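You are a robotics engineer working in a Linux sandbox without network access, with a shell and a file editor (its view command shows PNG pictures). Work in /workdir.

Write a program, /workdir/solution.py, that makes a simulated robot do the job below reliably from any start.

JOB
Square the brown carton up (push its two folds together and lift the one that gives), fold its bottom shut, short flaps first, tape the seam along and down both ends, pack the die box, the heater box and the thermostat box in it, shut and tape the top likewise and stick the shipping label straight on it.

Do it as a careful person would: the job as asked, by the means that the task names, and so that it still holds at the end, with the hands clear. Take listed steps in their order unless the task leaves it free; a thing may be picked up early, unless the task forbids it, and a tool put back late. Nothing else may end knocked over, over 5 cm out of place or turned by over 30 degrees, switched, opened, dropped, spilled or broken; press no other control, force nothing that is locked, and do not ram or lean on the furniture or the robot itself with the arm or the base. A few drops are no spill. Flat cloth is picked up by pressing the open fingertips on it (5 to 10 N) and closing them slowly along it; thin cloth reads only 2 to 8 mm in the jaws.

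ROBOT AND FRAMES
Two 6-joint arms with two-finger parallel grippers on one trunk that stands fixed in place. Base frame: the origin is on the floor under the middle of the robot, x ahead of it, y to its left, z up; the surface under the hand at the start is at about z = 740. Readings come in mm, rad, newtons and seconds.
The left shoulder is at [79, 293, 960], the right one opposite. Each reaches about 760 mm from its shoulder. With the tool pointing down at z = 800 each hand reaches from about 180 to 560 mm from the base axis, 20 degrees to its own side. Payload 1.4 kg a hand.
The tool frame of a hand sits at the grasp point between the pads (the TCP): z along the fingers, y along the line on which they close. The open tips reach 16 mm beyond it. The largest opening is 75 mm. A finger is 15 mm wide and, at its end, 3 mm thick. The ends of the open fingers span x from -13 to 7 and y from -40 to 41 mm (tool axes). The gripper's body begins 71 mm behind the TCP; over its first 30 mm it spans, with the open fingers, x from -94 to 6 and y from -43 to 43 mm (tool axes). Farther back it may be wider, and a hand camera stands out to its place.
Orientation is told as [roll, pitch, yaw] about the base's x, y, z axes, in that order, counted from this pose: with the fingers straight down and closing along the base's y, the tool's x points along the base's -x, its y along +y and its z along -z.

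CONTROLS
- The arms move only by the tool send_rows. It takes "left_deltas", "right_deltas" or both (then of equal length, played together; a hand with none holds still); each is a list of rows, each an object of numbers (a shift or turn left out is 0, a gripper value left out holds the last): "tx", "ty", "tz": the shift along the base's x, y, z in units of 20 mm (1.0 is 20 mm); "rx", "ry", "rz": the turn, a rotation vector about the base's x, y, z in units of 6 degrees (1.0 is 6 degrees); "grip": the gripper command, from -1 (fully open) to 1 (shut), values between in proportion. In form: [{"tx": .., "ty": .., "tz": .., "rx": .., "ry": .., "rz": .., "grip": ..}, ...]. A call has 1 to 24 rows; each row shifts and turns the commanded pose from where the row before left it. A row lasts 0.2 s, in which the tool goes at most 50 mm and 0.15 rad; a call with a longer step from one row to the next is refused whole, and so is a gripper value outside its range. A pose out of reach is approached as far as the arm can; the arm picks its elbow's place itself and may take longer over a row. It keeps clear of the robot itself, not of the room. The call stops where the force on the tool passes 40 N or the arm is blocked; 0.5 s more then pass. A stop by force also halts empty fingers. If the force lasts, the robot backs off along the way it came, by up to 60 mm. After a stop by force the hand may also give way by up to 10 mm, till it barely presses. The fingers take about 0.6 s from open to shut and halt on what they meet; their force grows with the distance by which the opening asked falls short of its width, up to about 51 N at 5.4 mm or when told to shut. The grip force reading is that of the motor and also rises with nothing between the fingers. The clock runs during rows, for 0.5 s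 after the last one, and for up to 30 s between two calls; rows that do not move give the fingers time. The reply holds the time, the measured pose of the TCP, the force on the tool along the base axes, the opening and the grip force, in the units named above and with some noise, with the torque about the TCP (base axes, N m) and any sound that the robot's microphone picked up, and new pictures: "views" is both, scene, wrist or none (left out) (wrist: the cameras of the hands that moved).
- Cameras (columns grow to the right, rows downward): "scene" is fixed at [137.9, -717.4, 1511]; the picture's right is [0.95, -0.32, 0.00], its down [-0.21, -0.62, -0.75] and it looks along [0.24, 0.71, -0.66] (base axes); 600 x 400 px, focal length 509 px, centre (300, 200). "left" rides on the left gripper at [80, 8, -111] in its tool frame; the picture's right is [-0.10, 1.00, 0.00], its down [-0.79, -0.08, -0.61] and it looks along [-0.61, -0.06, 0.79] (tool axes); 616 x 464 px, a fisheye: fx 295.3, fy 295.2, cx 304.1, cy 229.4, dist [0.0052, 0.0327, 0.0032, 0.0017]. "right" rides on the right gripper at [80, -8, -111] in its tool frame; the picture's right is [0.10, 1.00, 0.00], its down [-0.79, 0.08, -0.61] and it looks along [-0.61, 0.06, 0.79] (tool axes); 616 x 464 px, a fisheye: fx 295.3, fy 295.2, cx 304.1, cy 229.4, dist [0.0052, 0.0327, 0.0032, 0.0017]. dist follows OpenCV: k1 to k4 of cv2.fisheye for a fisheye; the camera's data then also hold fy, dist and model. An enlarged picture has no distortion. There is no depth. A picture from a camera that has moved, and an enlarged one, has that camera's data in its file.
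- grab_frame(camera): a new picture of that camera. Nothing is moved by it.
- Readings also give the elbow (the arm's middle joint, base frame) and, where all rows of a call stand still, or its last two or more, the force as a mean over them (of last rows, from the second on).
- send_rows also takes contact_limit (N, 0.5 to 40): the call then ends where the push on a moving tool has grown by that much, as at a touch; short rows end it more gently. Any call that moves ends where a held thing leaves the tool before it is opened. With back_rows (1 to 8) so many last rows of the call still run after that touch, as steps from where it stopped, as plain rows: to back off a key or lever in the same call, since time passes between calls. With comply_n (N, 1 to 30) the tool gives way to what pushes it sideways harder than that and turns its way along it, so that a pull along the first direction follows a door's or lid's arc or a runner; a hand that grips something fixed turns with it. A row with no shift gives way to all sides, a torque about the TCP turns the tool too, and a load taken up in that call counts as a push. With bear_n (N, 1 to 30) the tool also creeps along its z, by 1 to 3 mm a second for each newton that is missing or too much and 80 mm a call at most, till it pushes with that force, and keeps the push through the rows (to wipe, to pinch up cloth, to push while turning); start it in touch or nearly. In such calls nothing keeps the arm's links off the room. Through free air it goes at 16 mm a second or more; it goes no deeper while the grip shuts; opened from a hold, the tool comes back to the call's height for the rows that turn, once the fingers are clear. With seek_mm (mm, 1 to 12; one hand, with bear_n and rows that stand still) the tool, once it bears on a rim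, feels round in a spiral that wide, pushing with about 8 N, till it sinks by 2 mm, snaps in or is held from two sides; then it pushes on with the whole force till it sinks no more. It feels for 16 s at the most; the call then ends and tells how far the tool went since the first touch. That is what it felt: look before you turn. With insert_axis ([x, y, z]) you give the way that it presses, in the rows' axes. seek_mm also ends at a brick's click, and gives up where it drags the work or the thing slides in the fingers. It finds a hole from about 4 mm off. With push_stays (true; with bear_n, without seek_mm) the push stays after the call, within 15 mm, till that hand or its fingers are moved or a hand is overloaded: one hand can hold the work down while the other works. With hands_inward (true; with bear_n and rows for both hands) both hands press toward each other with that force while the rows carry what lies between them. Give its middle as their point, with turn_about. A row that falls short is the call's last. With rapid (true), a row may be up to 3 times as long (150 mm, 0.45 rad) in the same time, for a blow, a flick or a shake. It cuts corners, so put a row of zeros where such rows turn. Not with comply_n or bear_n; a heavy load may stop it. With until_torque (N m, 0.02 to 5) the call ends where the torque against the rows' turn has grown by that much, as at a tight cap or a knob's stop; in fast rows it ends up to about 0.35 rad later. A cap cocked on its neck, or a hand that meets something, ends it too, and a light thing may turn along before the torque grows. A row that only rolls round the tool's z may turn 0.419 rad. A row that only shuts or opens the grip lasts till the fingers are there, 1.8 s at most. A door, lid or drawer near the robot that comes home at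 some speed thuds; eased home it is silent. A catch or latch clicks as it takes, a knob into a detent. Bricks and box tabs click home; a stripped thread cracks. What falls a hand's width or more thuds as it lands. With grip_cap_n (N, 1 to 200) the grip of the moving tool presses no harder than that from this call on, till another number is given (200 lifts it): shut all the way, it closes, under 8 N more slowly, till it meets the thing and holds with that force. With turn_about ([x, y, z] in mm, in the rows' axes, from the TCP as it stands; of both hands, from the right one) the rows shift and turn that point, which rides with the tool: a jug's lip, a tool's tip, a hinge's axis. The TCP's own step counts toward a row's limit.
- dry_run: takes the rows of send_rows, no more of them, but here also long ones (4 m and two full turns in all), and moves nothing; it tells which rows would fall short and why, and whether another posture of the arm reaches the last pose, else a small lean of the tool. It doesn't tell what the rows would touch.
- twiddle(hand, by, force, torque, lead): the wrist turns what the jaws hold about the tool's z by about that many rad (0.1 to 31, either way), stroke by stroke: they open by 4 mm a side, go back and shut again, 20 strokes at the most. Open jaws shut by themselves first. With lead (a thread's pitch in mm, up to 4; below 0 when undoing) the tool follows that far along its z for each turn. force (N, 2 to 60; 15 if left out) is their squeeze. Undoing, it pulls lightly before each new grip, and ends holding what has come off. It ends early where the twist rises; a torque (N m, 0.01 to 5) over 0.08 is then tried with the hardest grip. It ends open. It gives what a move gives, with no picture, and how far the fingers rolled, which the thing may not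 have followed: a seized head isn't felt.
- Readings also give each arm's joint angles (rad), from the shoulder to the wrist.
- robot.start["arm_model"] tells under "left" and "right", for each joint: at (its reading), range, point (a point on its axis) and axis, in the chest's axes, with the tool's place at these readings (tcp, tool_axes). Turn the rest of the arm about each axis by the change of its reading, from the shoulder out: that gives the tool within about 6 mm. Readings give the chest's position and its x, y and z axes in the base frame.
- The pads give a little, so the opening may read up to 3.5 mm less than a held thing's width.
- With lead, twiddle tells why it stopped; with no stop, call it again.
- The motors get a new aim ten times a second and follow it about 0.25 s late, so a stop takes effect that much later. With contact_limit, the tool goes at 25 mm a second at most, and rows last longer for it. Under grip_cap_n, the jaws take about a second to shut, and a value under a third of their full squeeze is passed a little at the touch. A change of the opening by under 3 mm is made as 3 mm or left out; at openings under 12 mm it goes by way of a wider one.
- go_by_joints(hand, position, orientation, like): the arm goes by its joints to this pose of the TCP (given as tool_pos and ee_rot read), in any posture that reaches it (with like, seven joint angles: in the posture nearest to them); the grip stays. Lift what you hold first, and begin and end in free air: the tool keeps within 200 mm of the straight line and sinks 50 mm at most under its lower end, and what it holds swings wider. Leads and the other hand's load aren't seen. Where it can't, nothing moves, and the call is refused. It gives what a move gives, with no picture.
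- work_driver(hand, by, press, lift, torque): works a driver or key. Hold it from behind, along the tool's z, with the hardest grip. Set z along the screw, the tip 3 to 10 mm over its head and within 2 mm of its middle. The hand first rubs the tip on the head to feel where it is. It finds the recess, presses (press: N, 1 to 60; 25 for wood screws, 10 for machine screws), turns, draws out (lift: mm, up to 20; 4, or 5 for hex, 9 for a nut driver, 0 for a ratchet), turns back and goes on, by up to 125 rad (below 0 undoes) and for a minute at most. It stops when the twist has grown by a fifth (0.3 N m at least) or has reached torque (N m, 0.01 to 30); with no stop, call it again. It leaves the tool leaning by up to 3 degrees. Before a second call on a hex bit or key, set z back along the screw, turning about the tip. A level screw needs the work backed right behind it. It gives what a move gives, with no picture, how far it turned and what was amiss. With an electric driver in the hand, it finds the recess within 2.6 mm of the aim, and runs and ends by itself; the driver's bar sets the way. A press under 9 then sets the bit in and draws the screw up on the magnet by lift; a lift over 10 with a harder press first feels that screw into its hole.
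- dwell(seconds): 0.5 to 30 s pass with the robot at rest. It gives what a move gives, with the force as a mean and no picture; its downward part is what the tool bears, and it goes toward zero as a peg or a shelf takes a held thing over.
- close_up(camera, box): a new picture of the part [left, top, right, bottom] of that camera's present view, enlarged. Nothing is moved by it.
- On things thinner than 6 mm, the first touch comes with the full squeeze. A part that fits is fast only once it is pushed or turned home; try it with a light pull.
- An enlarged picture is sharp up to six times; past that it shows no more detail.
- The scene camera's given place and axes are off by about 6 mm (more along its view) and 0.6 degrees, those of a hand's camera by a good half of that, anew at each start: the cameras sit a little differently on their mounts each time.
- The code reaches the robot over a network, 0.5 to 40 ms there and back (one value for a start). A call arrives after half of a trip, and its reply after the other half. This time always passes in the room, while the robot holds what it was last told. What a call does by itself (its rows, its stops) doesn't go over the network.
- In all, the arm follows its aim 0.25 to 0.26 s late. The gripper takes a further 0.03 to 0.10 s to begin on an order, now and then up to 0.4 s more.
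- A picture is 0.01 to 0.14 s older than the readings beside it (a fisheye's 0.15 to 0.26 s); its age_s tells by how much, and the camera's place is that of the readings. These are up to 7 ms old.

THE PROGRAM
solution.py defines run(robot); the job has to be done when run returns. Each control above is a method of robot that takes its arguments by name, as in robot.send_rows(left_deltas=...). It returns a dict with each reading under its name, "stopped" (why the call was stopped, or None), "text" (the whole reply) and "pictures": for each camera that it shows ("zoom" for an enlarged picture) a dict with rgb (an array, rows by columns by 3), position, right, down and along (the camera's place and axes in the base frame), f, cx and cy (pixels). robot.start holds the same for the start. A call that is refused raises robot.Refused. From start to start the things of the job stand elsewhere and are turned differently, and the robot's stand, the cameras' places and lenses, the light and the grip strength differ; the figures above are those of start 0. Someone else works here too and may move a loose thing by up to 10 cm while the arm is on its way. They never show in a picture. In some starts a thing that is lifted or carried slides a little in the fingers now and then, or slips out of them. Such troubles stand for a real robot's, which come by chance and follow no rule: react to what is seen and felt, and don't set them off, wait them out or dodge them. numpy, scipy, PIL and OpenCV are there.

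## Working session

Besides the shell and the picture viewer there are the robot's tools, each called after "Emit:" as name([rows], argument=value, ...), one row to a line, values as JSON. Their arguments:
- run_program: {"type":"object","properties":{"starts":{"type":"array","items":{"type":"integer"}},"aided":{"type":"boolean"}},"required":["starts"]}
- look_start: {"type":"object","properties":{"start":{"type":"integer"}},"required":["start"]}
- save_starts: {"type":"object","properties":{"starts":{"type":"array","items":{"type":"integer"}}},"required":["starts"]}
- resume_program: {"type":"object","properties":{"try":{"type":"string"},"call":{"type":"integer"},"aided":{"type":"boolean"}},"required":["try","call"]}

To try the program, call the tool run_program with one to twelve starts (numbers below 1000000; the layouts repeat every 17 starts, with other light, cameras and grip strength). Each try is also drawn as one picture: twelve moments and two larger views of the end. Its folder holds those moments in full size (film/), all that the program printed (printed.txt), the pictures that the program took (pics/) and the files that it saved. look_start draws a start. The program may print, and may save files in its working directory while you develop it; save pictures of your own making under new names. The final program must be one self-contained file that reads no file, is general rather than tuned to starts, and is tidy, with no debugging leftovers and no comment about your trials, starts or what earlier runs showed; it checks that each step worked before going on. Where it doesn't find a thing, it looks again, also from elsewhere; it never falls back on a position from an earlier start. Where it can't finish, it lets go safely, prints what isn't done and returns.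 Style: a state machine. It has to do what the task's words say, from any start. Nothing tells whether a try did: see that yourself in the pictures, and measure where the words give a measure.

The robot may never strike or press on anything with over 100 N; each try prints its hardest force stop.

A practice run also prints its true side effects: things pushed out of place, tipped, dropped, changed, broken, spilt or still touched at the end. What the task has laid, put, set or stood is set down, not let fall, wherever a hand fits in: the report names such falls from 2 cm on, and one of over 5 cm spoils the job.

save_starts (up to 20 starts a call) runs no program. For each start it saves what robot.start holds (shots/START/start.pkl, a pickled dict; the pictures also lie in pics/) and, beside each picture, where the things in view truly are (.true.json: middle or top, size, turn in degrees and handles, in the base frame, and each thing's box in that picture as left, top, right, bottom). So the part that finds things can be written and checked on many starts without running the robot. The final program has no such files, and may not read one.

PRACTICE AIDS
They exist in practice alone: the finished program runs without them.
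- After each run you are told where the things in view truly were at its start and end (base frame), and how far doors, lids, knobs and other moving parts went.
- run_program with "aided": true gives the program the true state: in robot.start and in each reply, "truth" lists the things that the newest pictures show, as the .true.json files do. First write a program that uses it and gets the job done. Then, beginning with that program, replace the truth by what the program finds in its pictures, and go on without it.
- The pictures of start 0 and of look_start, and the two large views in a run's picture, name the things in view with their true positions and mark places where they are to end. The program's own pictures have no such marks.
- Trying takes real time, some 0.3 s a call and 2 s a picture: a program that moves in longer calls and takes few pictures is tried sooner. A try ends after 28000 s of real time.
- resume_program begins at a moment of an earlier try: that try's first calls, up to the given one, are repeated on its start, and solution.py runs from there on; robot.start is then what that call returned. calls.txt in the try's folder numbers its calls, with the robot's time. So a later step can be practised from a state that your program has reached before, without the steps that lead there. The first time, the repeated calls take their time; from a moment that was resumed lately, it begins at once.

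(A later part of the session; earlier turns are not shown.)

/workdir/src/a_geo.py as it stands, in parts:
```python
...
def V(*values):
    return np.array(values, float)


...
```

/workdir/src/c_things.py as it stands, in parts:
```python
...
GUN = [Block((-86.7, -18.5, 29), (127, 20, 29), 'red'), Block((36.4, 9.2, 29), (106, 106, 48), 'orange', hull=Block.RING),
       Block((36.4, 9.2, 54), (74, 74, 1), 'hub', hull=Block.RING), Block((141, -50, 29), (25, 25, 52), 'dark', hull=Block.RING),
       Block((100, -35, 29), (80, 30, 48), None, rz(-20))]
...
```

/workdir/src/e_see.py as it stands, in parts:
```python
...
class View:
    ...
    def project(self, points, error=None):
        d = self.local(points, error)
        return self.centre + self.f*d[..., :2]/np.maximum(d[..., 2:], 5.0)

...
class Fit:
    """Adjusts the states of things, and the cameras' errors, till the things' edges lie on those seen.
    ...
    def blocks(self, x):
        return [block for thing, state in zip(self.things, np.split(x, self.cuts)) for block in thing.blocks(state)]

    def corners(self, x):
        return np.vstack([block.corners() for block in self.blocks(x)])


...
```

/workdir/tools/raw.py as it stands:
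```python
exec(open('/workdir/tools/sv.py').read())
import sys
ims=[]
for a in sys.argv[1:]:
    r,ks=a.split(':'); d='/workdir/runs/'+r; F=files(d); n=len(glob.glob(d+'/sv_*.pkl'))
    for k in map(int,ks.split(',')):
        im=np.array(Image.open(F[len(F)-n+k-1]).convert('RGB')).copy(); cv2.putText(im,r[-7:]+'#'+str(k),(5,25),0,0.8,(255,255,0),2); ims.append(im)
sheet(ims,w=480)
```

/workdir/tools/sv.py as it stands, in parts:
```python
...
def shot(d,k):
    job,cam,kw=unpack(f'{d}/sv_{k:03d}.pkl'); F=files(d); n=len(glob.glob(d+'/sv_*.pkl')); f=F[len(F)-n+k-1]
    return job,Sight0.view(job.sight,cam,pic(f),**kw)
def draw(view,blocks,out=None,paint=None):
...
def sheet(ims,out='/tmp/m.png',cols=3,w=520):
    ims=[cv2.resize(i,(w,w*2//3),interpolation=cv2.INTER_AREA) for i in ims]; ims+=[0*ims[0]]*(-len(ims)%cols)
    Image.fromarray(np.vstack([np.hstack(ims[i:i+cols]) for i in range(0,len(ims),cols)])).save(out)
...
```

```bash
cd /workdir && sed -n 330,762p src/h_job.py | grep -n "def " | head -60; sed -n '/def tape_end/,/def find_box/p' src/h_job.py
```

```text
2:    def square_up(self):
26:    def push_back(self):
40:    def slanted(self, h, degrees):
43:    def touch_folds(self, u):
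50:        def tips(height, **how):
70:    def lift_fold(self, anchor, hinge, u):
74:        def push(angle, force):
80:        def go(*steps):
97:    def overbend(self, anchor, hinge, u):
101:        def over(at, slant, beyond=20):
104:        def swing(radius, *angles):
114:    def stand_up(self):
127:    def fold_short_flap(self):
133:    def crease_short_flaps(self):
141:        def both(*steps, **how):
155:    def fold_long_flap(self):
165:    def tape_end(self):
175:        def roller(far, up, push=None, aside=0):
181:        def holder(up, push=None):
217:    def check_tape(self):
230:    def tip_over(self):
242:    def lane(self, name):
248:    def find_box(self):
267:    def ready_box(self):
276:    def pack(self):
287:        def goal(*where, **how):
292:        def midway(up, **how):
318:    def pinch(self, pitch, back, up=0, **how):
324:    def label_place(self):
329:    def laying(self, slope, back=0, up=0, off=0, **how):
334:    def plan_label(self):
336:        def rate(goal, *ways):
349:    def peel_label(self):
367:    def lay_label(self):
378:        def dab(far):
396:    def check_peel(self):
409:    def check_label(self):
421:    def return_gun(self):
429:    def withdraw(self):
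    def tape_end(self):
        """Tapes up the far end and along the seam till past its middle; the left hand holds the flaps down at first."""
        rig, carton = self.rig, self.carton
        yaw = -45 - 180*self.taped
        self.shift_carton(V(*self.bench, yaw))
        self.sight.locate('tape gun')
        expect(self.rate_grips(RIGHT, 'tape gun', [TAPING_GRIP], self.gun.x)[0] > 3 - 2*self.tries, "the tape gun doesn't lie ready")
        self.take(RIGHT, 'tape gun', TAPING_GRIP)
        self.gun_moved = True

        def roller(far, up, push=None, aside=0):
            along, grip = -toward(carton.x[2] + 180*self.taped), self.held[RIGHT][1]
            ahead, back = -cosd(15)*EZ - sind(15)*along, sind(15)*EZ - cosd(15)*along
            return Goal(carton.top + far*along + up*EZ + aside*cross(along, EZ), np.column_stack([ahead, back, cross(ahead, back)]) @ grip.R,
                        push=None if push is None else push[0]*along - push[1]*EZ, point=grip.R.T @ (ROLLER - grip.at))

        def holder(up, push=None):
            along = -toward(carton.x[2] + 180*self.taped)
            return Goal(carton.top + 55*along + up*EZ, frame(-sind(35)*along - cosd(35)*EZ, y=cross(along, EZ)), 70,
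                        None if push is None else -push[0]*along - push[1]*EZ)
        self.space.approach(left=holder(75), right=roller(-150, 55))
        self.sight.recheck('carton', LEFT, 'scene', tolerance=25)
        self.check_grip(RIGHT, TAPE, LEFT)
        along, point = -toward(carton.x[2] + 180*self.taped), roller(0, 0).point
        rig.move(left=holder(50), right=roller(-140, -65), settle=2, speed=100)
        for steps in ((30, 1), (18, 4)), ((9, 6), (2, 8)):
            rig.move(left=[holder(up, (0, force)) for up, force in steps], speed=50)
            rig.steer(LEFT, [EZ])
        top = 2 - self.press(LEFT, -EZ, 13)
        expect(abs(top) < 14, "the long flaps don't go down")
        carton.forms, rig.heard = [carton.form, carton.form._replace(flaps=Form.SHUT)], ''
        rig.move(right=roller(-118, -65, (1, 0)), speed=40)
        wall = -118 + self.press(RIGHT, along, 5, point)
        expect(abs(wall + 116) < 16, "the roller doesn't meet the carton's end")
        for up in (-45, -22, -3):
            rig.move(left=holder(top, (3, 13)), right=roller(wall, up, (5, -1)), speed=30)
            rig.steer(RIGHT, [along], point, 0.3)
            expect(up < -22 or 'rip' in rig.heard, "the tape doesn't take")
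        aside = -4
        rig.move(left=holder(top, (0, 13)), right=[roller(wall, 6, (3, -1)), roller(wall, 18, (0, 0)), roller(wall + 26, 20, None, aside)],
                 speed=40, settle=4)
        rig.move(right=[roller(wall + 27, up, (0.1*force, force), aside) for up, force in ((12, 1), (10, 9))], speed=30)
        for far in (-76, -62, -44, -22, 3, 30):
            rig.move(right=roller(far, 10, (1, 8), aside), speed=35)
            expect(norm(rig.lag(RIGHT, point)) < 32, "the roller doesn't run along the seam")
            aside -= 0.7*(aside + rig.lag(RIGHT, point) @ cross(along, EZ))
            if far == -62:
                rig.move(left=[holder(12, (0, 0)), Goal(holder(25).at + 70*along), Goal(holder(60).at + 130*along)], speed=120)
        rig.move(right=[roller(30, 12, (0, 0), aside), roller(25, 40), roller(-40, 110)], speed=100)
        self.put(RIGHT, self.gun_place)
        return 'check_tape'

    def check_tape(self):
        carton = self.carton
        self.stand_aside(*HANDS)
        view, out = self.sight.locate('carton'), toward(carton.x[2] + 180*self.taped)
        seam = [carton.top + far*out + side*cross(EZ, out) for far in range(-5, 101, 5) for side in (-12, 12)]
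        expect(self.sight.shows(view, 'orange', np.array(seam)) > 0.9, "the tape isn't on the seam", 'tape_end')
        self.taped += 1
        carton.form, carton.forms = carton.form._replace(flaps=Form.SHUT), []
        if self.taped < 2:
            return 'tape_end'
        self.done.add('tape the top' if carton.form.lower_shut else 'tape the bottom')
        return 'peel_label' if carton.form.lower_shut else 'tip_over'

    def tip_over(self):
        """Lays the carton on its side, with the taped bottom away from the robot."""
        carton = self.carton
        self.sight.locate('carton')
        if not carton.form.lower_shut:
            self.turn_carton(-90)
            self.roll_carton(45, 116, self.bench, Form(True, True, Form.OPEN), Form(False, True, Form.OPEN))
            self.sight.locate('carton')
            expect(carton.form.lower_shut, "the carton doesn't lie down")
        carton.forms = []
        return 'stand_up'

    def lane(self, name):
        """Where a box goes in the carton, as a function of the way along, aside and up, and of the hand's lean: its origin and axes."""
        along = toward(wrap(self.carton.x[2] - 45, 180) + 45)
        outward, along = cross(along, EZ), LANES[name][0]*along
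        return lambda a, w, up, lean: (self.carton.place + a*along + w*outward + (8 + up)*EZ, rot(cross(outward, EZ), lean) @ rz(heading(along)))

    def find_box(self):
```

```bash
cd /workdir && sed -n 30,42p runs/113_start4/calls.txt | cut -c1-260; grep -n TEXT runs/113_start4/log.txt | head; cat tools/sv.py; cat tools/gunsee.py
```

```text
30 61.5 s send_rows
31 62.6 s send_rows
32 64.2 s send_rows
33 64.2 s grab_frame
34 65.6 s send_rows
35 65.6 s grab_frame
36 65.7 s close_up
37 77.3 s send_rows
38 77.3 s close_up
39 84.7 s send_rows
40 84.7 s grab_frame
41 87.9 s grab_frame
42 94.5 s send_rows
43:[37] TEXT ['heard: thud']
# exec this; then job,view=shot('runs/064_start7',k); draw(view,blocks,out)
import glob, json, os
from PIL import Image
exec(''.join(open(f).read() for f in sorted(glob.glob('/workdir/src/[a-y]_*.py')))+open('/workdir/src/dev.py').read())
ROBOT=None
def pic(f):
    d=json.load(open(f[:-4]+'.json')); d['rgb']=np.array(Image.open(f).convert('RGB')); return d
def unpack(f):
    r=Up(io.BytesIO(zlib.decompress(open(f,'rb').read()))).load(); r[0].sight.wide.grey=np.zeros((400,600)); return r
def files(d): return [f for f in sorted(glob.glob(d+'/pics/*.png')) if not os.path.basename(f).startswith('000')]
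def shot(d,k):
    job,cam,kw=unpack(f'{d}/sv_{k:03d}.pkl'); F=files(d); n=len(glob.glob(d+'/sv_*.pkl')); f=F[len(F)-n+k-1]
    return job,Sight0.view(job.sight,cam,pic(f),**kw)
def draw(view,blocks,out=None,paint=None):
    im=np.clip(view.rgb*170,0,255) if paint is None else np.dstack([np.clip(view.paint(paint),0,1)*255]*3)
    im=(im*(0.55+0.45*view.whole[...,None])).astype(np.uint8).copy()
    o=view.outline(blocks) if blocks else None
    if o is not None:
        a,b,sh,n,p=o; uv=view.project(np.vstack([k.corners() for k in blocks])); at=uv[a]+sh[:,None]*(uv[b]-uv[a])
        off,clear,sight=view.edges(at,n,p,5)
        for q,f,c,s in zip(at,off,clear,sight): cv2.circle(im,(round(q[0]),round(q[1])),1,(0,255,0) if c>0.3 and abs(f)<2.5 else (255,0,0) if s else (0,120,255),-1)
    if out: Image.fromarray(im).save(out)
    return im
def sheet(ims,out='/tmp/m.png',cols=3,w=520):
    ims=[cv2.resize(i,(w,w*2//3),interpolation=cv2.INTER_AREA) for i in ims]; ims+=[0*ims[0]]*(-len(ims)%cols)
    Image.fromarray(np.vstack([np.hstack(ims[i:i+cols]) for i in range(0,len(ims),cols)])).save(out)
def log(*a): pass
exec(open('/workdir/tools/sv.py').read())
import sys,time
from multiprocessing import Pool
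cv2.setNumThreads(1)
def one(a):
    r,k=a; job,view=shot('runs/'+r,k); S=job.sight; thing=S.things['tape gun']; x0=thing.x.copy(); res=[]; t=time.time()
    F=fallen_forms('tape gun')
    for i,form in enumerate(F):
        thing.form,thing.x=form,x0
        view.error=view.gain@S.bias
        for state,score in likely_states(view,thing,x0[:2]-220,x0[:2]+220,S.space.blocks(['tape gun'])):
          if score>0.25:
            fit=Fit([view],[thing],S.bias,S.spread,(14,8,5,3,3),[state])
            if fit.sight>0.5: res.append((fit.match+0.4*score+0.2*fit.sight,i,score,fit.match,fit.sight,fit.states[0]))
    res.sort(key=lambda r:-r[0])
    return f'{r}#{k} {time.time()-t:.0f}s '+' | '.join(f'f{r[1]} sc{r[2]:.2f} m{r[3]:.2f} s{r[4]:.2f} {r[5].round()}' for r in res[:3])
A=[(a.split(':')[0],int(k)) for a in sys.argv[1:] for k in a.split(':')[1].split(',')]
for o in Pool(2).imap(one,A): print(o)
```

```bash
cd /workdir && grep -n -E "LOCATE|NOTFOUND|RECHECK|TROUBLE|ROLL|SETUP|===" runs/113_start0/log.txt | cut -c1-150 | head -70; for r in 110_start34 110_start17 110_start30 113_start13 113_start12; do echo $r; grep -E "(LOCATE|RECHECK) tape" runs/$r/log.txt | head -3; done
```

```text
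1:=== survey call 0 t0
16:=== ready_gun call 14 t19
21:   LOCATE tape gun x=[ 402. -446.   31.] err=[-11.6  -5.1   0.6]
22:SETUP roll 0
25:   RECHECK tape gun x=[ 409. -446.   28.] err=[-5.3 -5.3 -1.6] m0.40 s0.13 n26
42:=== ready_gun call 36 t67
46:   LOCATE tape gun x=[ 435. -464.  121.] err=[  7.3 -17.    1. ]
47:SETUP roll 270
51:   RECHECK tape gun x=[ 434. -459.  121.] err=[  5.7 -12.1   0.8] m1.18 s0.17 n95
58:TROUBLE no free way for the right arm ['ready_gun:2502', 'move_gun:1808', 'put:1578', 'approach:735', 'travel:724']
59:=== ready_gun call 48 t98
61:TROUBLE no free way for the right arm ['recover:1707', 'put:1578', 'approach:735', 'travel:724']
62:=== ready_gun call 49 t100
64:TROUBLE no free way for the right arm ['recover:1707', 'put:1578', 'approach:735', 'travel:724']
65:=== ready_gun call 50 t102
67:TROUBLE no free way for the right arm ['recover:1707', 'put:1578', 'approach:735', 'travel:724']
68:=== ready_gun call 51 t105
70:TROUBLE no free way for the right arm ['recover:1707', 'put:1578', 'approach:735', 'travel:724']
71:=== ready_gun call 52 t107
87:   LOCATE tape gun x=[ 418. -481.  120.] err=[-3.3 -6.  -0.1]
88:SETUP roll 180
89:ROLL 180
92:   LOCATE tape gun x=[ 420. -480.  119.] err=[-1.  -5.1 -0.7]
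95:   RECHECK tape gun x=[ 420. -479.  117.] err=[-0.5 -4.3 -2.6] m0.41 s0.11 n36
112:=== ready_gun call 87 t165
113:ROLL 270
116:   LOCATE tape gun x=[ 441. -512.  176.] err=[ 9.1  5.2 -1.8]
120:   RECHECK tape gun x=[ 445. -518.  178.] err=[13.5 -1.3  0.4] m0.98 s0.17 n77
138:=== ready_gun call 109 t206
139:ROLL 0
166:   NOTFOUND tape gun x=[ 426. -481.  179.] err=[  1.6 -24.1   1. ]
167:TROUBLE can't find the tape gun ['ready_gun:2506', 'ready_gun:1826', 'find_gun:1813']
168:=== ready_gun call 135 t334
170:ROLL 0
174:   LOCATE tape gun x=[ 421. -459.  177.] err=[-3.5 -2.2 -1. ]
177:   RECHECK tape gun x=[ 422. -459.  178.] err=[-1.9 -1.7 -0.1] m0.51 s0.12 n46
195:=== ready_gun call 158 t378
196:ROLL 0
199:   LOCATE tape gun x=[ 414. -521.   40.] err=[-0.4  0.9  1. ]
200:=== make_room call 160 t382
110_start34
   LOCATE tape gun x=[ 413. -442.   30.] err=[-1.3 -1.3  0.2]
   RECHECK tape gun x=[ 407. -444.   31.] err=[-7.4 -3.3  1.5] m0.78 s0.78 n100
   LOCATE tape gun x=[ 426. -514.   38.] err=[-1.5 -1.2 -0.7]
110_start17
   LOCATE tape gun x=[ 412. -442.   30.] err=[-1.6 -0.9 -0.2]
   RECHECK tape gun x=[ 409. -444.   30.] err=[-5.4 -3.   0.5] m0.78 s0.78 n98
   LOCATE tape gun x=[ 421. -511.   39.] err=[-2.4 -0.4 -1.2]
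110_start30
   LOCATE tape gun x=[ 535. -482.   18.] err=[ 0.3 -3.1  0.7]
   RECHECK tape gun x=[ 528. -485.   19.] err=[-6.8 -5.8  1.5] m0.81 s0.79 n107
   LOCATE tape gun x=[ 493. -489.   40.] err=?
113_start13
   LOCATE tape gun x=[ 537. -484.   18.] err=[ 2.2 -4.5  0.9]
   RECHECK tape gun x=[ 527. -486.   20.] err=[-7.5 -7.3  2.9] m0.40 s0.31 n14
   LOCATE tape gun x=[ 501. -488.  -20.] err=[ 6.2 -9.8  2.1]
113_start12
   LOCATE tape gun x=[ 406. -429.    8.] err=?
   RECHECK tape gun x=[ 402. -422.   10.] err=[-11.7  -6.3   0.3] m0.60 s0.11 n10
   LOCATE tape gun x=[ 427. -477.  163.] err=[ 12.8 -11.4  -1.3]
```

```bash
cd /workdir && python tools/raw.py 113_start0:28,29,30,31,32,45; python tools/gunsee.py 113_start0:28,29,30,31,45
```

```text
113_start0#28 7s 
113_start0#29 8s 
113_start0#30 8s f0 sc0.51 m0.68 s0.92 [ 425. -457.  177.] | f15 sc0.55 m0.38 s0.96 [ 349. -437.  352.] | f17 sc0.61 m0.33 s0.92 [ 324. -432.  340.]
113_start0#31 9s f0 sc0.55 m0.69 s0.89 [ 421. -459.  177.] | f17 sc0.61 m0.36 s0.95 [ 322. -434.  339.] | f15 sc0.54 m0.38 s0.96 [ 345. -438.  352.]
113_start0#45 8s f0 sc0.57 m0.72 s0.88 [ 421. -459.  177.] | f15 sc0.58 m0.34 s0.99 [ 342. -438.  352.] | f16 sc0.60 m0.30 s1.00 [ 333. -435.  351.]
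```

View /tmp/m.png

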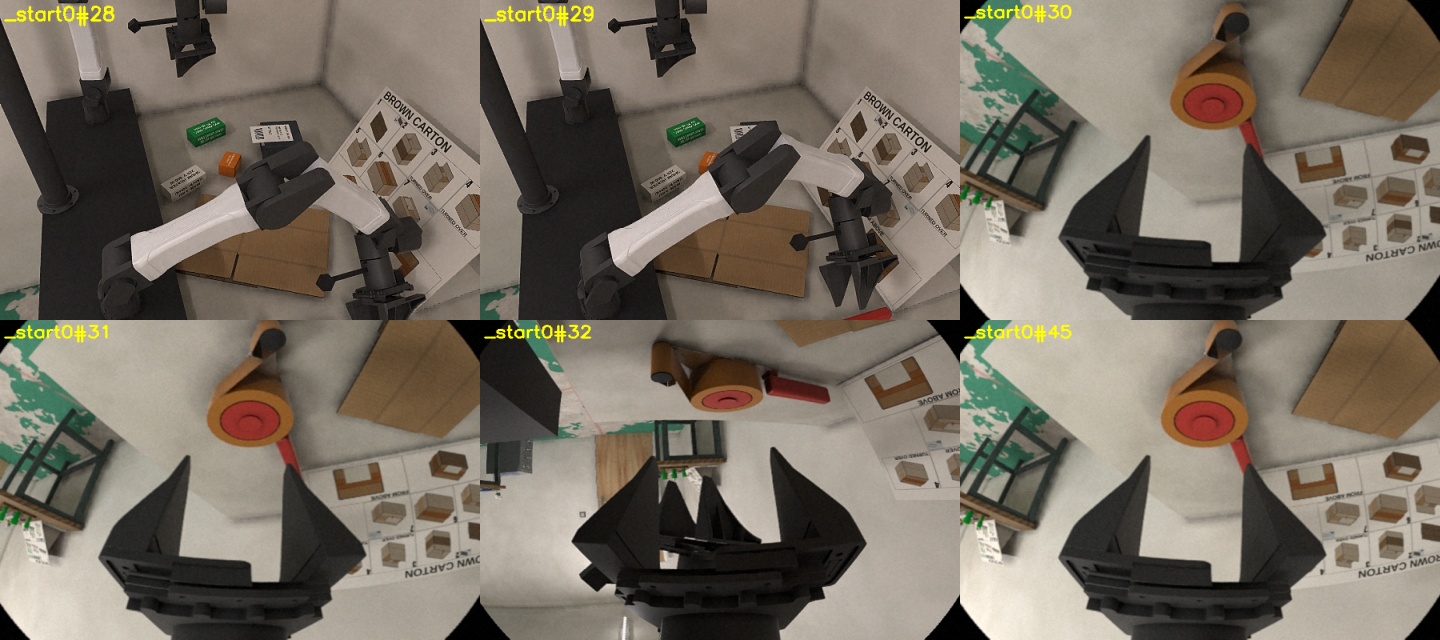

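```bash
cd /workdir && sed -n 16,26p runs/113_start0/log.txt | cut -c1-150; sed -n 16,24p runs/110_start34/log.txt | cut -c1-150;  sed -n 16,24p runs/113_start12/log.txt | cut -c1-150; sed -n '/^class Thing/,/^class /p' src/c_things.py; sed -n '/^def things_of/,$p' src/c_things.py
```

```text
=== ready_gun call 14 t19
[15] pic#10 scene C[304,-127,742]y-30t0
[16] pic#11 scene C[304,-127,742]y-30t0
[17] t28 peek:1186<seek:1218<find_gun:1811 | r [ 424 -404 920] e[ 1.9 0.8 -0.9] r0 F[-3 1 -2] g75
[18] pic#12 right C[304,-127,742]y-30t0
   LOCATE tape gun x=[ 402. -446.   31.] err=[-11.6  -5.1   0.6]
SETUP roll 0
[19] t44 grasp:1514<take:1535<move_gun:1801 | r [ 354 -493 819] e[-0.8 2.6 0.6] r0 F[ 1 -1 1] g52
[20] pic#13 right C[304,-127,742]y-30t0
   RECHECK tape gun x=[ 409. -446.   28.] err=[-5.3 -5.3 -1.6] m0.40 s0.13 n26
[22] t47 grasp:1516<take:1535<move_gun:1801 | r [ 362 -496 794] e[ 1.3 -2.8 -0.5] r1 F[ 0 -1 1] g52
=== ready_gun call 14 t21
[15] t30 make_way:766<seek:1211<find_gun:1803<ready_g | r [ 417 -425 1069] e[ 0.3 1 -0.4] r1 F[ 0 0 -2] g75
[16] pic#10 scene C[304,-127,742]y-30t0
   LOCATE tape gun x=[ 413. -442.   30.] err=[-1.3 -1.3  0.2]
[17] t38 grasp:1507<take:1528<move_gun:1793<bring_gun | r [ 364 -490 819] e[-0.2 1.6 0.3] r0 F[-3 1 0] g52
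[18] pic#11 right C[304,-127,742]y-30t0
   RECHECK tape gun x=[ 407. -444.   31.] err=[-7.4 -3.3  1.5] m0.78 s0.78 n100
[20] t40 grasp:1509<take:1528<move_gun:1793<bring_gun | r [ 365 -495 796] e[ 3.1 -1.6 0.7] r1 F[-2 1 1] g52
[21] t41 grasp:1509<take:1528<move_gun:1793<bring_gun | r [ 363 -495 795] e[ 1.4 -1.3 0.1] r0 F[1 0 1] g52
=== ready_gun call 14 t19
[15] t25 peek:1186<seek:1218<find_gun:1811 | r [ 430 -407 923] e[ 5.5 -0.2 2.4] r1 F[-4 1 -1] g75
[16] pic#10 right C[390,-30,742]y-90t0
[17] pic#11 right C[390,-30,742]y-90t0
[18] t29 make_way:766<look_round:1191<seek:1218<find_ | r [ 454 -305 1249] e[-1.5 -1.6 0.6] r1 F[ 0 -1 -2] g75
[19] pic#12 scene C[390,-30,742]y-90t0
[20] t32 peek:1186<look_round:1195<seek:1218<find_gun | l [194 165 948] e[ 0.8 -1.7 2.8] r1 F[ 1 -1 1] g75
[21] pic#13 left C[390,-30,742]y-90t0
[22] t36 peek:1186<look_round:1195<seek:1218<find_gun | l [226 302 950] e[-0.9 2.2 -3.6] r2 F[-2 -0 -1] g75
class Thing:
    """Something that rests on the table. Its state x is its place, its heading and what else may vary, each with a doubt.

    Its form is a list of blocks; where that is in doubt, forms lists those it may have. It looks the same after a turn by period;
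    enough is the share of its edges that a picture has to show."""

    def __init__(self, form, period=360, enough=0.5, doubt=(15, 15, 10), weight=2.4):
        self.form, self.forms, self.period, self.enough, self.weight = form, [], period, enough, weight
        self.doubt, self.x = V(*doubt), np.zeros(len(doubt))

    @property
    def place(self):
        return on_table(self.x)

    @property
    def axes(self):
        return rz(self.x[2])

    @property
    def likeness(self):
        """The share of its edges that can be expected to fit; a shape with bare parts is only roughly known."""
        return 0.8 if any(block.paint == 'bare' for block in self.blocks()) else 1.0

    def adopt(self, x):
        self.x = x

    def variants(self):
        return [(form, self.x) for form in self.forms or [self.form]]

    def blocks(self, x=None):
        x = self.x if x is None else x
        return [part.placed(on_table(x), rz(x[2])) for part in self.form]

    def corners(self, x=None):
        return np.vstack([block.corners() for block in self.blocks(x)])

    def balls(self):
        """Centres and radii of balls that fill it, in its own axes."""
        found = []
        for part in self.form:
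            radius = min(part.half.min(), 15)
            if radius > 5:
                points = grid(*(np.linspace(radius - half, half - radius, math.ceil(half/radius - 0.3)) for half in part.half))
                points = part.centre + points @ part.axes.T
                found += [(*p, radius + 2) for p in points[part.distance(points) < 5 - radius]]
        return np.array(found).reshape(-1, 4)


class Held(Thing):
def things_of_the_job():
    things = {'carton': Carton(), 'label feeder': Thing(FEEDER), 'tape gun': Thing(GUN)}
    return things | {name: Thing(box_forms(name)[0], 180, 0.65, weight=1.5) for name in reversed(BOXES)}
```

```bash
cd /workdir && cat src/e_see.py
```

```text
# ---------------------------------------------------------------- seeing

def ramp(value, low, high):
    return np.clip((value - low)/(high - low), 0, 1)


def disc(radius):
    return cv2.getStructuringElement(cv2.MORPH_ELLIPSE, (2*max(1, round(radius)) + 1,)*2)


def sample(image, uv):
    uv = (uv - 0.5).astype(np.float32)
    return cv2.remap(image, uv[..., 0], uv[..., 1], cv2.INTER_LINEAR, borderMode=cv2.BORDER_CONSTANT)


def fill(image, uv, value):
    cv2.fillConvexPoly(image, cv2.convexHull(np.round(np.clip(uv - 0.5, -3e3, 3e3)*8).astype(np.int32)), value, shift=3)


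def white_of(picture):
    """The colour of the pale room in a wide picture."""
    rgb = cv2.blur(picture['rgb'], (5, 5))[::4, ::4].reshape(-1, 3).astype(float)
    rgb = rgb[(rgb.sum(1) > 250) & (rgb.max(1) < 250) & (np.ptp(rgb, axis=1) < 0.25*rgb.max(1))]
    return np.median(rgb/rgb.mean(1, keepdims=True), 0)*np.median(rgb.mean(1))


class View:
    """A picture without distortion. Its camera truly sits off its given place by error: a shift, and a turn about pivot."""
    CHROMA = {'card': (0.19, 0.21, 0.3, 0.7), 'orange': (0.41, 0.35, 0.58, 0.8), 'red': (0.62, 0.02, 0.3, 0.7),
              'hub': (0.62, 0.02, 0.3, 0.7), 'green': (-0.72, 0.47, 0.25, 0.65)}

    def __init__(self, picture, white, unknowns):
        self.eye = self.pivot = V(*picture['position'])
        self.error, self.doubt, self.gain = np.zeros(6), np.zeros(6), np.zeros((6, unknowns))
        self.axes = np.array([picture['right'], picture['down'], picture['along']], float)
        self.f, self.centre = picture['f'], V(picture['cx'], picture['cy'])
        rgb = picture['rgb']
        if picture.get('model') == 'fisheye':
            lens = np.array([[picture['f'], 0, picture['cx'] - 0.5], [0, picture['fy'], picture['cy'] - 0.5], [0, 0, 1]])
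            self.f, self.centre = 260.0, V(400, 260)
            plain = np.array([[self.f, 0, 399.5], [0, self.f, 259.5], [0, 0, 1]])
            maps = cv2.fisheye.initUndistortRectifyMap(lens, V(*picture['dist']), np.eye(3), plain, (800, 520), cv2.CV_32FC1)
            rgb = cv2.remap(rgb, *maps, cv2.INTER_LINEAR)
        self.rgb = cv2.GaussianBlur(rgb.astype(np.float32), (0, 0), 0.8)/white.astype(np.float32)
        self.grey, self.maps = self.rgb.mean(2), {}
        top = self.rgb.max(2) + 0.03
        self.chroma = np.dstack([self.rgb[..., 0] - self.rgb[..., 1], self.rgb[..., 1] - self.rgb[..., 2]])/top[..., None]
        robot = (self.grey < 0.5) & (np.abs(cv2.blur(self.chroma, (5, 5))).sum(2) < 0.25) | (top < 0.2)
        self.shown = 1 - cv2.dilate(cv2.morphologyEx(robot.astype(np.float32), cv2.MORPH_OPEN, disc(4)), disc(2))
        self.whole = cv2.erode((self.grey > 0.005).astype(np.float32), disc(3))

    def paint(self, name):
        """How much each pixel looks like this paint, from 0 to 1; pale is the brightness with the print taken out."""
        if name not in self.maps:
            if name in self.CHROMA:
                a, b, low, high = self.CHROMA[name]
                share, off = self.chroma @ V(a, b)/(a*a + b*b), np.abs(self.chroma @ V(-b, a))/(a*a + b*b)
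                image = ramp(share, low, high)*ramp(off/np.maximum(share, 0.5), 0.45, 0.25)
            elif name == 'warm':
                image = np.minimum(1, self.paint('orange') + self.paint('red'))
            elif name == 'dark':
                image = ramp(self.grey, 0.62, 0.42)*ramp(np.abs(self.chroma).sum(2), 0.4, 0.3)
            elif name == 'white':
                image = ramp(self.grey, 0.6, 0.95)
            elif name == 'pale':
                image = np.log(cv2.morphologyEx(self.grey, cv2.MORPH_CLOSE, disc(4)) + 0.05)/0.1
            else:
                colourless = cv2.erode((np.abs(cv2.blur(self.chroma, (5, 5))).sum(2) < 0.22).astype(np.float32), disc(3))
                image = ramp(self.paint('pale') - np.log(self.grey + 0.05)/0.1, 0.8, 2.5)*colourless
            self.maps[name] = image.astype(np.float32)
        return self.maps[name]

    def visible(self, name):
        return self.shown*self.whole if name in (*self.CHROMA, 'warm') else self.whole

    def local(self, points, error=None):
        error = self.error if error is None else error
        return ((points - self.pivot - error[:3]) @ exp_rot(error[3:]) + self.pivot - self.eye) @ self.axes.T

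    def project(self, points, error=None):
        d = self.local(points, error)
        return self.centre + self.f*d[..., :2]/np.maximum(d[..., 2:], 5.0)

    def hide(self, centres, radii):
        """Leaves out what lies behind these balls."""
        for (u, v), d, radius in zip(self.project(centres), self.local(centres), radii):
            if d[2] > 1.3*radius and max(abs(u), abs(v)) < 3000:
                cv2.circle(self.whole, (round(u), round(v)), round(self.f*radius*norm(d)/d[2]**2), 0, -1)

    def bare(self, blocks):
        """Marks the pixels that these blocks don't cover."""
        image = np.ones_like(self.whole)
        for block in blocks:
            if self.local(block.corners())[:, 2].min() > 15:
                fill(image, self.project(block.corners()), 0)
        return image

    def chart(self, name, points, bare):
        """Whether a paint shows (0.5) or not (-0.5) at a grid of points; 0 where that can't be told."""
        uv = self.project(points)
        image = sample(self.paint(name), uv)
        if name == 'pale':
            image = ramp(image - cv2.GaussianBlur(image, (0, 0), 2.5), -0.3, 0.4)
        elif name == 'ink':
            image = ramp(cv2.GaussianBlur(image, (0, 0), 1.1), 0, 0.25)
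        return np.minimum(image - 0.5, 0.5*sample(bare, uv))*sample(self.visible(name), uv)

    def outline(self, blocks):
        """Points on the edges that should show: corners between which each lies, the share of the way, its paint."""
        corners = [block.corners() for block in blocks]
        first = np.cumsum([0] + [len(c) for c in corners])
        uv, depth = self.project(np.vstack(corners)), self.local(np.vstack(corners))[:, 2]
        names = [block.paint != 'ink' and depth[first[k]:first[k + 1]].min() > 15 and block.paint for k, block in enumerate(blocks)]
        codes = np.zeros(self.grey.shape, np.float32)
        for k in np.argsort([1e3*(block.centre - self.eye) @ block.axes[:, 2] if block.paint == 'bare' else
                             -norm(c.max(0)*EZ + c.mean(0)*FLAT - self.eye) for block, c in zip(blocks, corners)]):
            if names[k]:
                fill(codes, uv[first[k]:first[k + 1]], names.index(names[k]) + 1)
        found = []
        for k, name in enumerate(names):
            if not name or name == 'bare':
                continue
            hull = first[k] + cv2.convexHull(uv[first[k]:first[k + 1]].astype(np.float32), returnPoints=False)[:, 0]
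            for a, b in zip(hull, np.roll(hull, -1)):
                n = min(60, round(norm(uv[b] - uv[a])/7))
                found += [(a, b, (i + 0.5)/n, names.index(name)) for i in range(n)]
        if not found:
            return None
        a, b, share, paint = map(np.array, zip(*found))
        way = unit(uv[b] - uv[a])
        at, normal = uv[a] + share[:, None]*(uv[b] - uv[a]), way[:, ::-1]*V(1, -1)
        inner, outer = sample(codes, at[:, None] + V(-1.5, 3)[:, None]*normal[:, None]).T
        keep = (np.abs(inner - paint - 1) < 0.3) & (np.abs(outer - paint - 1) > 0.7) | (inner + outer == 0)
        return (a[keep], b[keep], share[keep], normal[keep], np.array(names, object)[paint[keep]]) if keep.any() else None

    def edges(self, at, normal, paints, reach):
        """How far along its normal each edge is seen, how clearly, and whether its place is in sight.

        An edge against something dark may be that of the robot; it counts only where it lies just right."""
        steps = np.arange(-reach - 3, reach + 4)
        grid = at[:, None] + steps[:, None]*normal[:, None]
        step, sight = np.zeros((2, len(at), 2*reach + 1))
        for name in set(paints):
            rows = paints == name
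            profile, shown = sample(self.paint(name), grid[rows]), sample(self.visible(name), grid[rows])
            windows = np.lib.stride_tricks.sliding_window_view
            change = windows(profile, 7, 1) @ V(0.25, 0.35, 0.4, 0, -0.4, -0.35, -0.25)
            right = (change > 0.35) & (np.abs(steps[3:-3]) < 2) & (sample(self.whole, at[rows, None]) > 0.9)
            sight[rows] = np.maximum(windows(shown, 7, 1).min(2), right.any(1, keepdims=True)*(np.abs(steps[3:-3]) < 3))
            step[rows] = (np.tanh(change) if name == 'pale' else change)*(sight[rows] > 0.9)
        best = np.argmax(step*(1 - 0.5*(steps[3:-3]/reach)**2), 1).clip(1, 2*reach - 1)
        before, peak, after = (step[np.arange(len(at)), best + k] for k in (-1, 0, 1))
        offset = best - reach + np.clip(0.5*(after - before)/np.maximum(2*peak - before - after, 1e-3), -1, 1)
        return offset, ramp(peak, 0.25, 0.55), sight[:, reach] > 0.9


class Fit:
    """Adjusts the states of things, and the cameras' errors, till the things' edges lie on those seen.

    reach: how far (mm) an edge is sought in each round. match: the share of the edges in sight that lie right."""

    def __init__(self, views, things, bias, spread, reach=(25, 15, 8, 5, 3, 3), starts=None, trust=1.0, guess=None):
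        self.things, self.cuts = things, np.cumsum([len(thing.x) for thing in things])[:-1]
        start = np.concatenate(starts or [thing.x for thing in things])
        doubt = np.concatenate([thing.doubt for thing in things])/trust
        free, root = np.flatnonzero(doubt), np.linalg.cholesky(spread)
        size = len(free) + len(bias) + 6*len(views)
        to_state, to_bias = np.eye(len(start))[:, free]*doubt[free] @ np.eye(size)[:len(free)], root @ np.eye(size)[len(free):][:len(bias)]
        to_error = [view.gain @ to_bias + view.doubt[:, None]*np.eye(size)[size - 6*k - 6:][:6] for k, view in enumerate(views)]
        change = np.zeros(size) if guess is None else np.linalg.lstsq(to_bias, guess - bias, rcond=None)[0]
        for mm in reach:
            x = start + to_state @ change
            blocks, points = self.blocks(x), self.corners(x)
            varied = [self.corners(x + 0.2*np.eye(len(x))[j]) for j in free]
            H, g, tally = np.eye(size), -change, V(0, 1e-6, 1e-3)
            for view, gain in zip(views, to_error):
                view.error = view.gain @ bias + gain @ change
                outline = view.outline(blocks)
                if outline is None:
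                    continue
                a, b, share, normal, paints = outline

                def places(points, error=None):
                    uv = view.project(points, error)
                    return uv[a] + share[:, None]*(uv[b] - uv[a])
                at, scale = places(points), np.median(view.local(points[a])[:, 2])/view.f
                offset, clear, sight = view.edges(at, normal, paints, int(np.clip(mm/scale, 3, 45)))
                moved = [(places(other) - at)/0.2 for other in varied]
                moved += [(places(points, view.error + step) - at)/step.max() for step in np.diag([0.2]*3 + [1e-3]*3)]
                J, offset = dot(np.array(moved), normal).T @ np.vstack([to_state[free], gain])*scale, offset*scale
                worth, trial = clear*min(1.0, 7*scale/25)/(0.5 + 0.5*scale)**2, np.zeros(size)
                for tolerance in (0.6*mm, 0.3*mm + 0.3, 0.15*mm + 0.6):
                    weight = worth/(1 + ((offset - J @ trial)/tolerance)**2)
                    trial = np.linalg.solve(np.eye(size) + J.T*weight @ J, J.T @ (weight*offset))
                H, g = H + J.T*weight @ J, g + J.T @ (weight*offset)
                tally += ((clear > 0.3) & (np.abs(offset) < 1.5 + scale) & sight).sum(), sight.sum(), len(sight)
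            change = change + np.linalg.solve(H, g)
        left = np.linalg.inv(H)
        self.states, self.bias = np.split(start + to_state @ change, self.cuts), bias + to_bias @ change
        self.spread, self.doubt = to_bias @ left @ to_bias.T, np.sqrt(np.diag(to_state @ left @ to_state.T))
        self.matched, self.match, self.sight = tally[0], tally[0]/tally[1]/min(thing.likeness for thing in things), tally[1]/tally[2]

    def blocks(self, x):
        return [block for thing, state in zip(self.things, np.split(x, self.cuts)) for block in thing.blocks(state)]

    def corners(self, x):
        return np.vstack([block.corners() for block in self.blocks(x)])


def marks_of(blocks):
    """For each paint of a shape: points that show it, and the corners of the blocks that have it."""
    blocks, groups = [block for block in blocks if block.paint and block.half[:2].max() > 20], []
    for paint in dict.fromkeys(block.paint for block in blocks if block.paint != 'bare'):
        own, inside = [block for block in blocks if block.paint == paint], []
        for block in own:
            share = block.hull[::1 if block.hull is CORNERS else 3]*np.maximum(0, block.half - 3 - 0.05*block.half.max())
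            over = [other for other in blocks if other.paint not in (paint, 'ink') and other.centre[2] > block.centre[2]]
            inside += [p for p in block.centre + np.vstack([share, share*V(0.35, 0.8, 1), share*V(0.85, 0.2, 1)]) @ block.axes.T
                       if all(other.distance(p*FLAT + other.centre*EZ) > 0 for other in over)]
        groups.append((paint, np.array(inside)[::1 + len(inside)//100], np.vstack([block.corners() for block in own])))
    return groups


def round_about(corners, back):
    """Points just outside the outline of these corners, as seen from this direction."""
    rim = corners[cv2.convexHull((corners @ frame(back, y=EY)[:, :2]).astype(np.float32), returnPoints=False)[:, 0]]
    return np.vstack([a + np.linspace(0, 1, 2 + int(norm(b - a)/30))[:-1, None]*(b - a) + (5 + 0.06*norm(a*FLAT))*unit(cross(b - a, back))
                      for a, b in zip(rim, np.roll(rim, -1, 0))])


def likely_states(view, thing, low, high, covered, step=5):
    """States between two corners of the table in which a thing's paints show, with their scores; the best first."""
    x = thing.x*(np.arange(len(thing.x)) > 2)
    groups, charts, bare = marks_of(thing.blocks(x)), {}, view.bare(covered)
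    pad = int(1.06*np.linalg.norm(thing.corners(x)*FLAT, axis=1).max())//step + 3
    xs, ys = (np.arange(low[k]//step - pad, high[k]//step + pad + 1)*step for k in range(2))
    cells, size = grid(xs, ys, (0,)).reshape(len(xs), len(ys), 3), (len(xs) - 2*pad, len(ys) - 2*pad)
    aim = view.eye + view.axes[2]*(view.eye[2] - TABLE)/max(0.3, -view.axes[2, 2])
    back = unit(view.eye - on_table(np.clip(aim[:2], low + 150, high - 150)))

    def share(paint, points):
        total = np.zeros(size, np.float32)
        for i, j, z in np.round(points/V(step, step, 6)).astype(int) + (pad, pad, 0):
            if (paint, z) not in charts:
                charts[paint, z] = view.chart(paint, cells + 6*z*EZ, bare)
            total += charts[paint, z][i:i + size[0], j:j + size[1]]
        return total/max(1, len(points))

    def unhidden(points, way):
        for plate in (block for block in thing.blocks(x) if block.paint == 'bare'):
            far = (plate.centre - points) @ plate.axes[:, 2]/(way @ plate.axes[:, 2] + 1e-9)
            points = points[plate.distance(points + np.maximum(far, 0)[:, None]*way) > 0]
        return points

    def score(R):
        shares = [share(paint, unhidden(inside, back @ R) @ R.T) for paint, inside, _ in groups]
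        shares += [-share(paint, round_about(corners @ R.T, back)) for paint, _, corners in groups if paint != 'ink']
        return np.mean(shares, 0) + np.min(shares, 0)
    headings = thing.x[2] + np.arange(-thing.period/2, thing.period/2, 6 if pad > 25 else 12)
    scores, found = np.array([score(R) for R in turns(headings)]), []
    for _ in range(4):
        k, i, j = np.unravel_index(np.argmax(scores), scores.shape)
        found.append((np.concatenate([[xs[pad + i], ys[pad + j], headings[k]], x[3:]]), float(scores[k, i, j])))
        scores[np.abs(wrap(headings - headings[k], thing.period)) < 25, max(0, i - 6):i + 7, max(0, j - 6):j + 7] = -1
    return found
```

```bash
cd /workdir && python tools/gunsee.py 113_start12:10,11 && cat > /tmp/d.py <<'E'
exec(open('/workdir/tools/sv.py').read())
ims=[]
for r,k,x in (('113_start0',31,(421,-459,177)),('113_start12',10,(412,-420,10)),('113_start12',11,(412,-420,10))):
    job,view=shot('runs/'+r,k); S=job.sight; t=S.things['tape gun']; t.form=GUN
    fit=Fit([view],[t],S.bias,S.spread,(14,8,5,3,3),[V(*x)]); print(fit.match,fit.sight,fit.states)
    im=draw(view,t.blocks(fit.states[0])); uv=view.project(t.corners(fit.states[0])); c=((uv.min(0)+uv.max(0))/2).astype(int)
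    im=np.pad(im,((200,200),(200,200),(0,0)))[c[1]+200-130:c[1]+200+130,c[0]+200-195:c[0]+200+195]
    ims.append(im)
sheet(ims)
E
python /tmp/d.py
```

```text
113_start12#10 4s f17 sc0.41 m0.53 s0.61 [ 392. -402.  -16.] | f16 sc0.38 m0.56 s0.54 [ 402. -404.  -12.] | f17 sc0.36 m0.31 s0.74 [ 393. -393.   13.]
113_start12#11 4s f0 sc0.46 m0.69 s0.53 [ 409. -422.    9.] | f17 sc0.44 m0.60 s0.69 [ 397. -398.  -10.] | f16 sc0.40 m0.51 s0.60 [ 404. -401.  -10.]
0.688679238786045 0.8907488256401206 [array([ 420.5, -459.3,  176.9])]
0.7627118579431199 0.4645651040743934 [array([ 401.5, -425.1,    9.5])]
0.6899224752719189 0.5286863619411396 [array([ 409. , -421.5,    9.2])]Traceback (most recent call last):
  File "/tmp/d.py", line 9, in <module>
    sheet(ims)
    ~~~~~^^^^^
  File "<string>", line 25, in sheet
cv2.error: OpenCV(4.12.0) /io/opencv/modules/imgproc/src/resize.cpp:4208: error: (-215:Assertion failed) !ssize.empty() in function 'resize'
```

View /tmp/m.png

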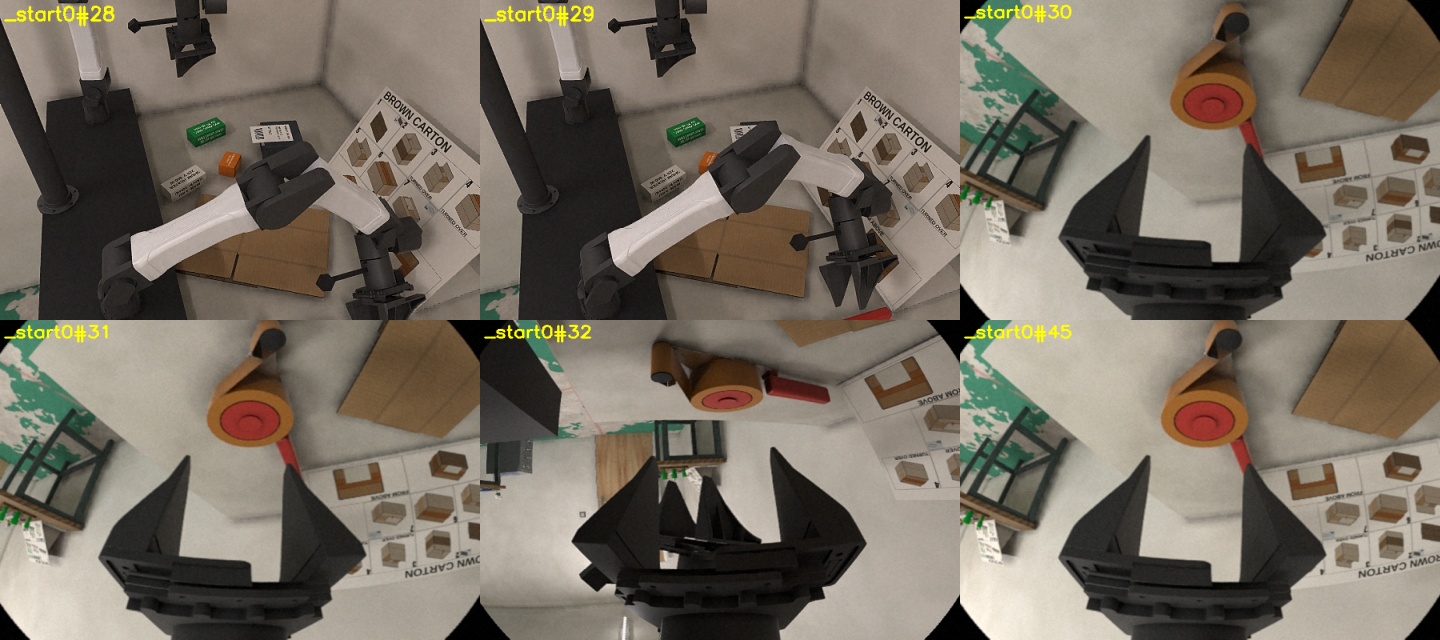

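```bash
cd /workdir && sed -i '/im=np.pad/d' /tmp/d.py && python /tmp/d.py >/dev/null
```

```text
(no output)
```

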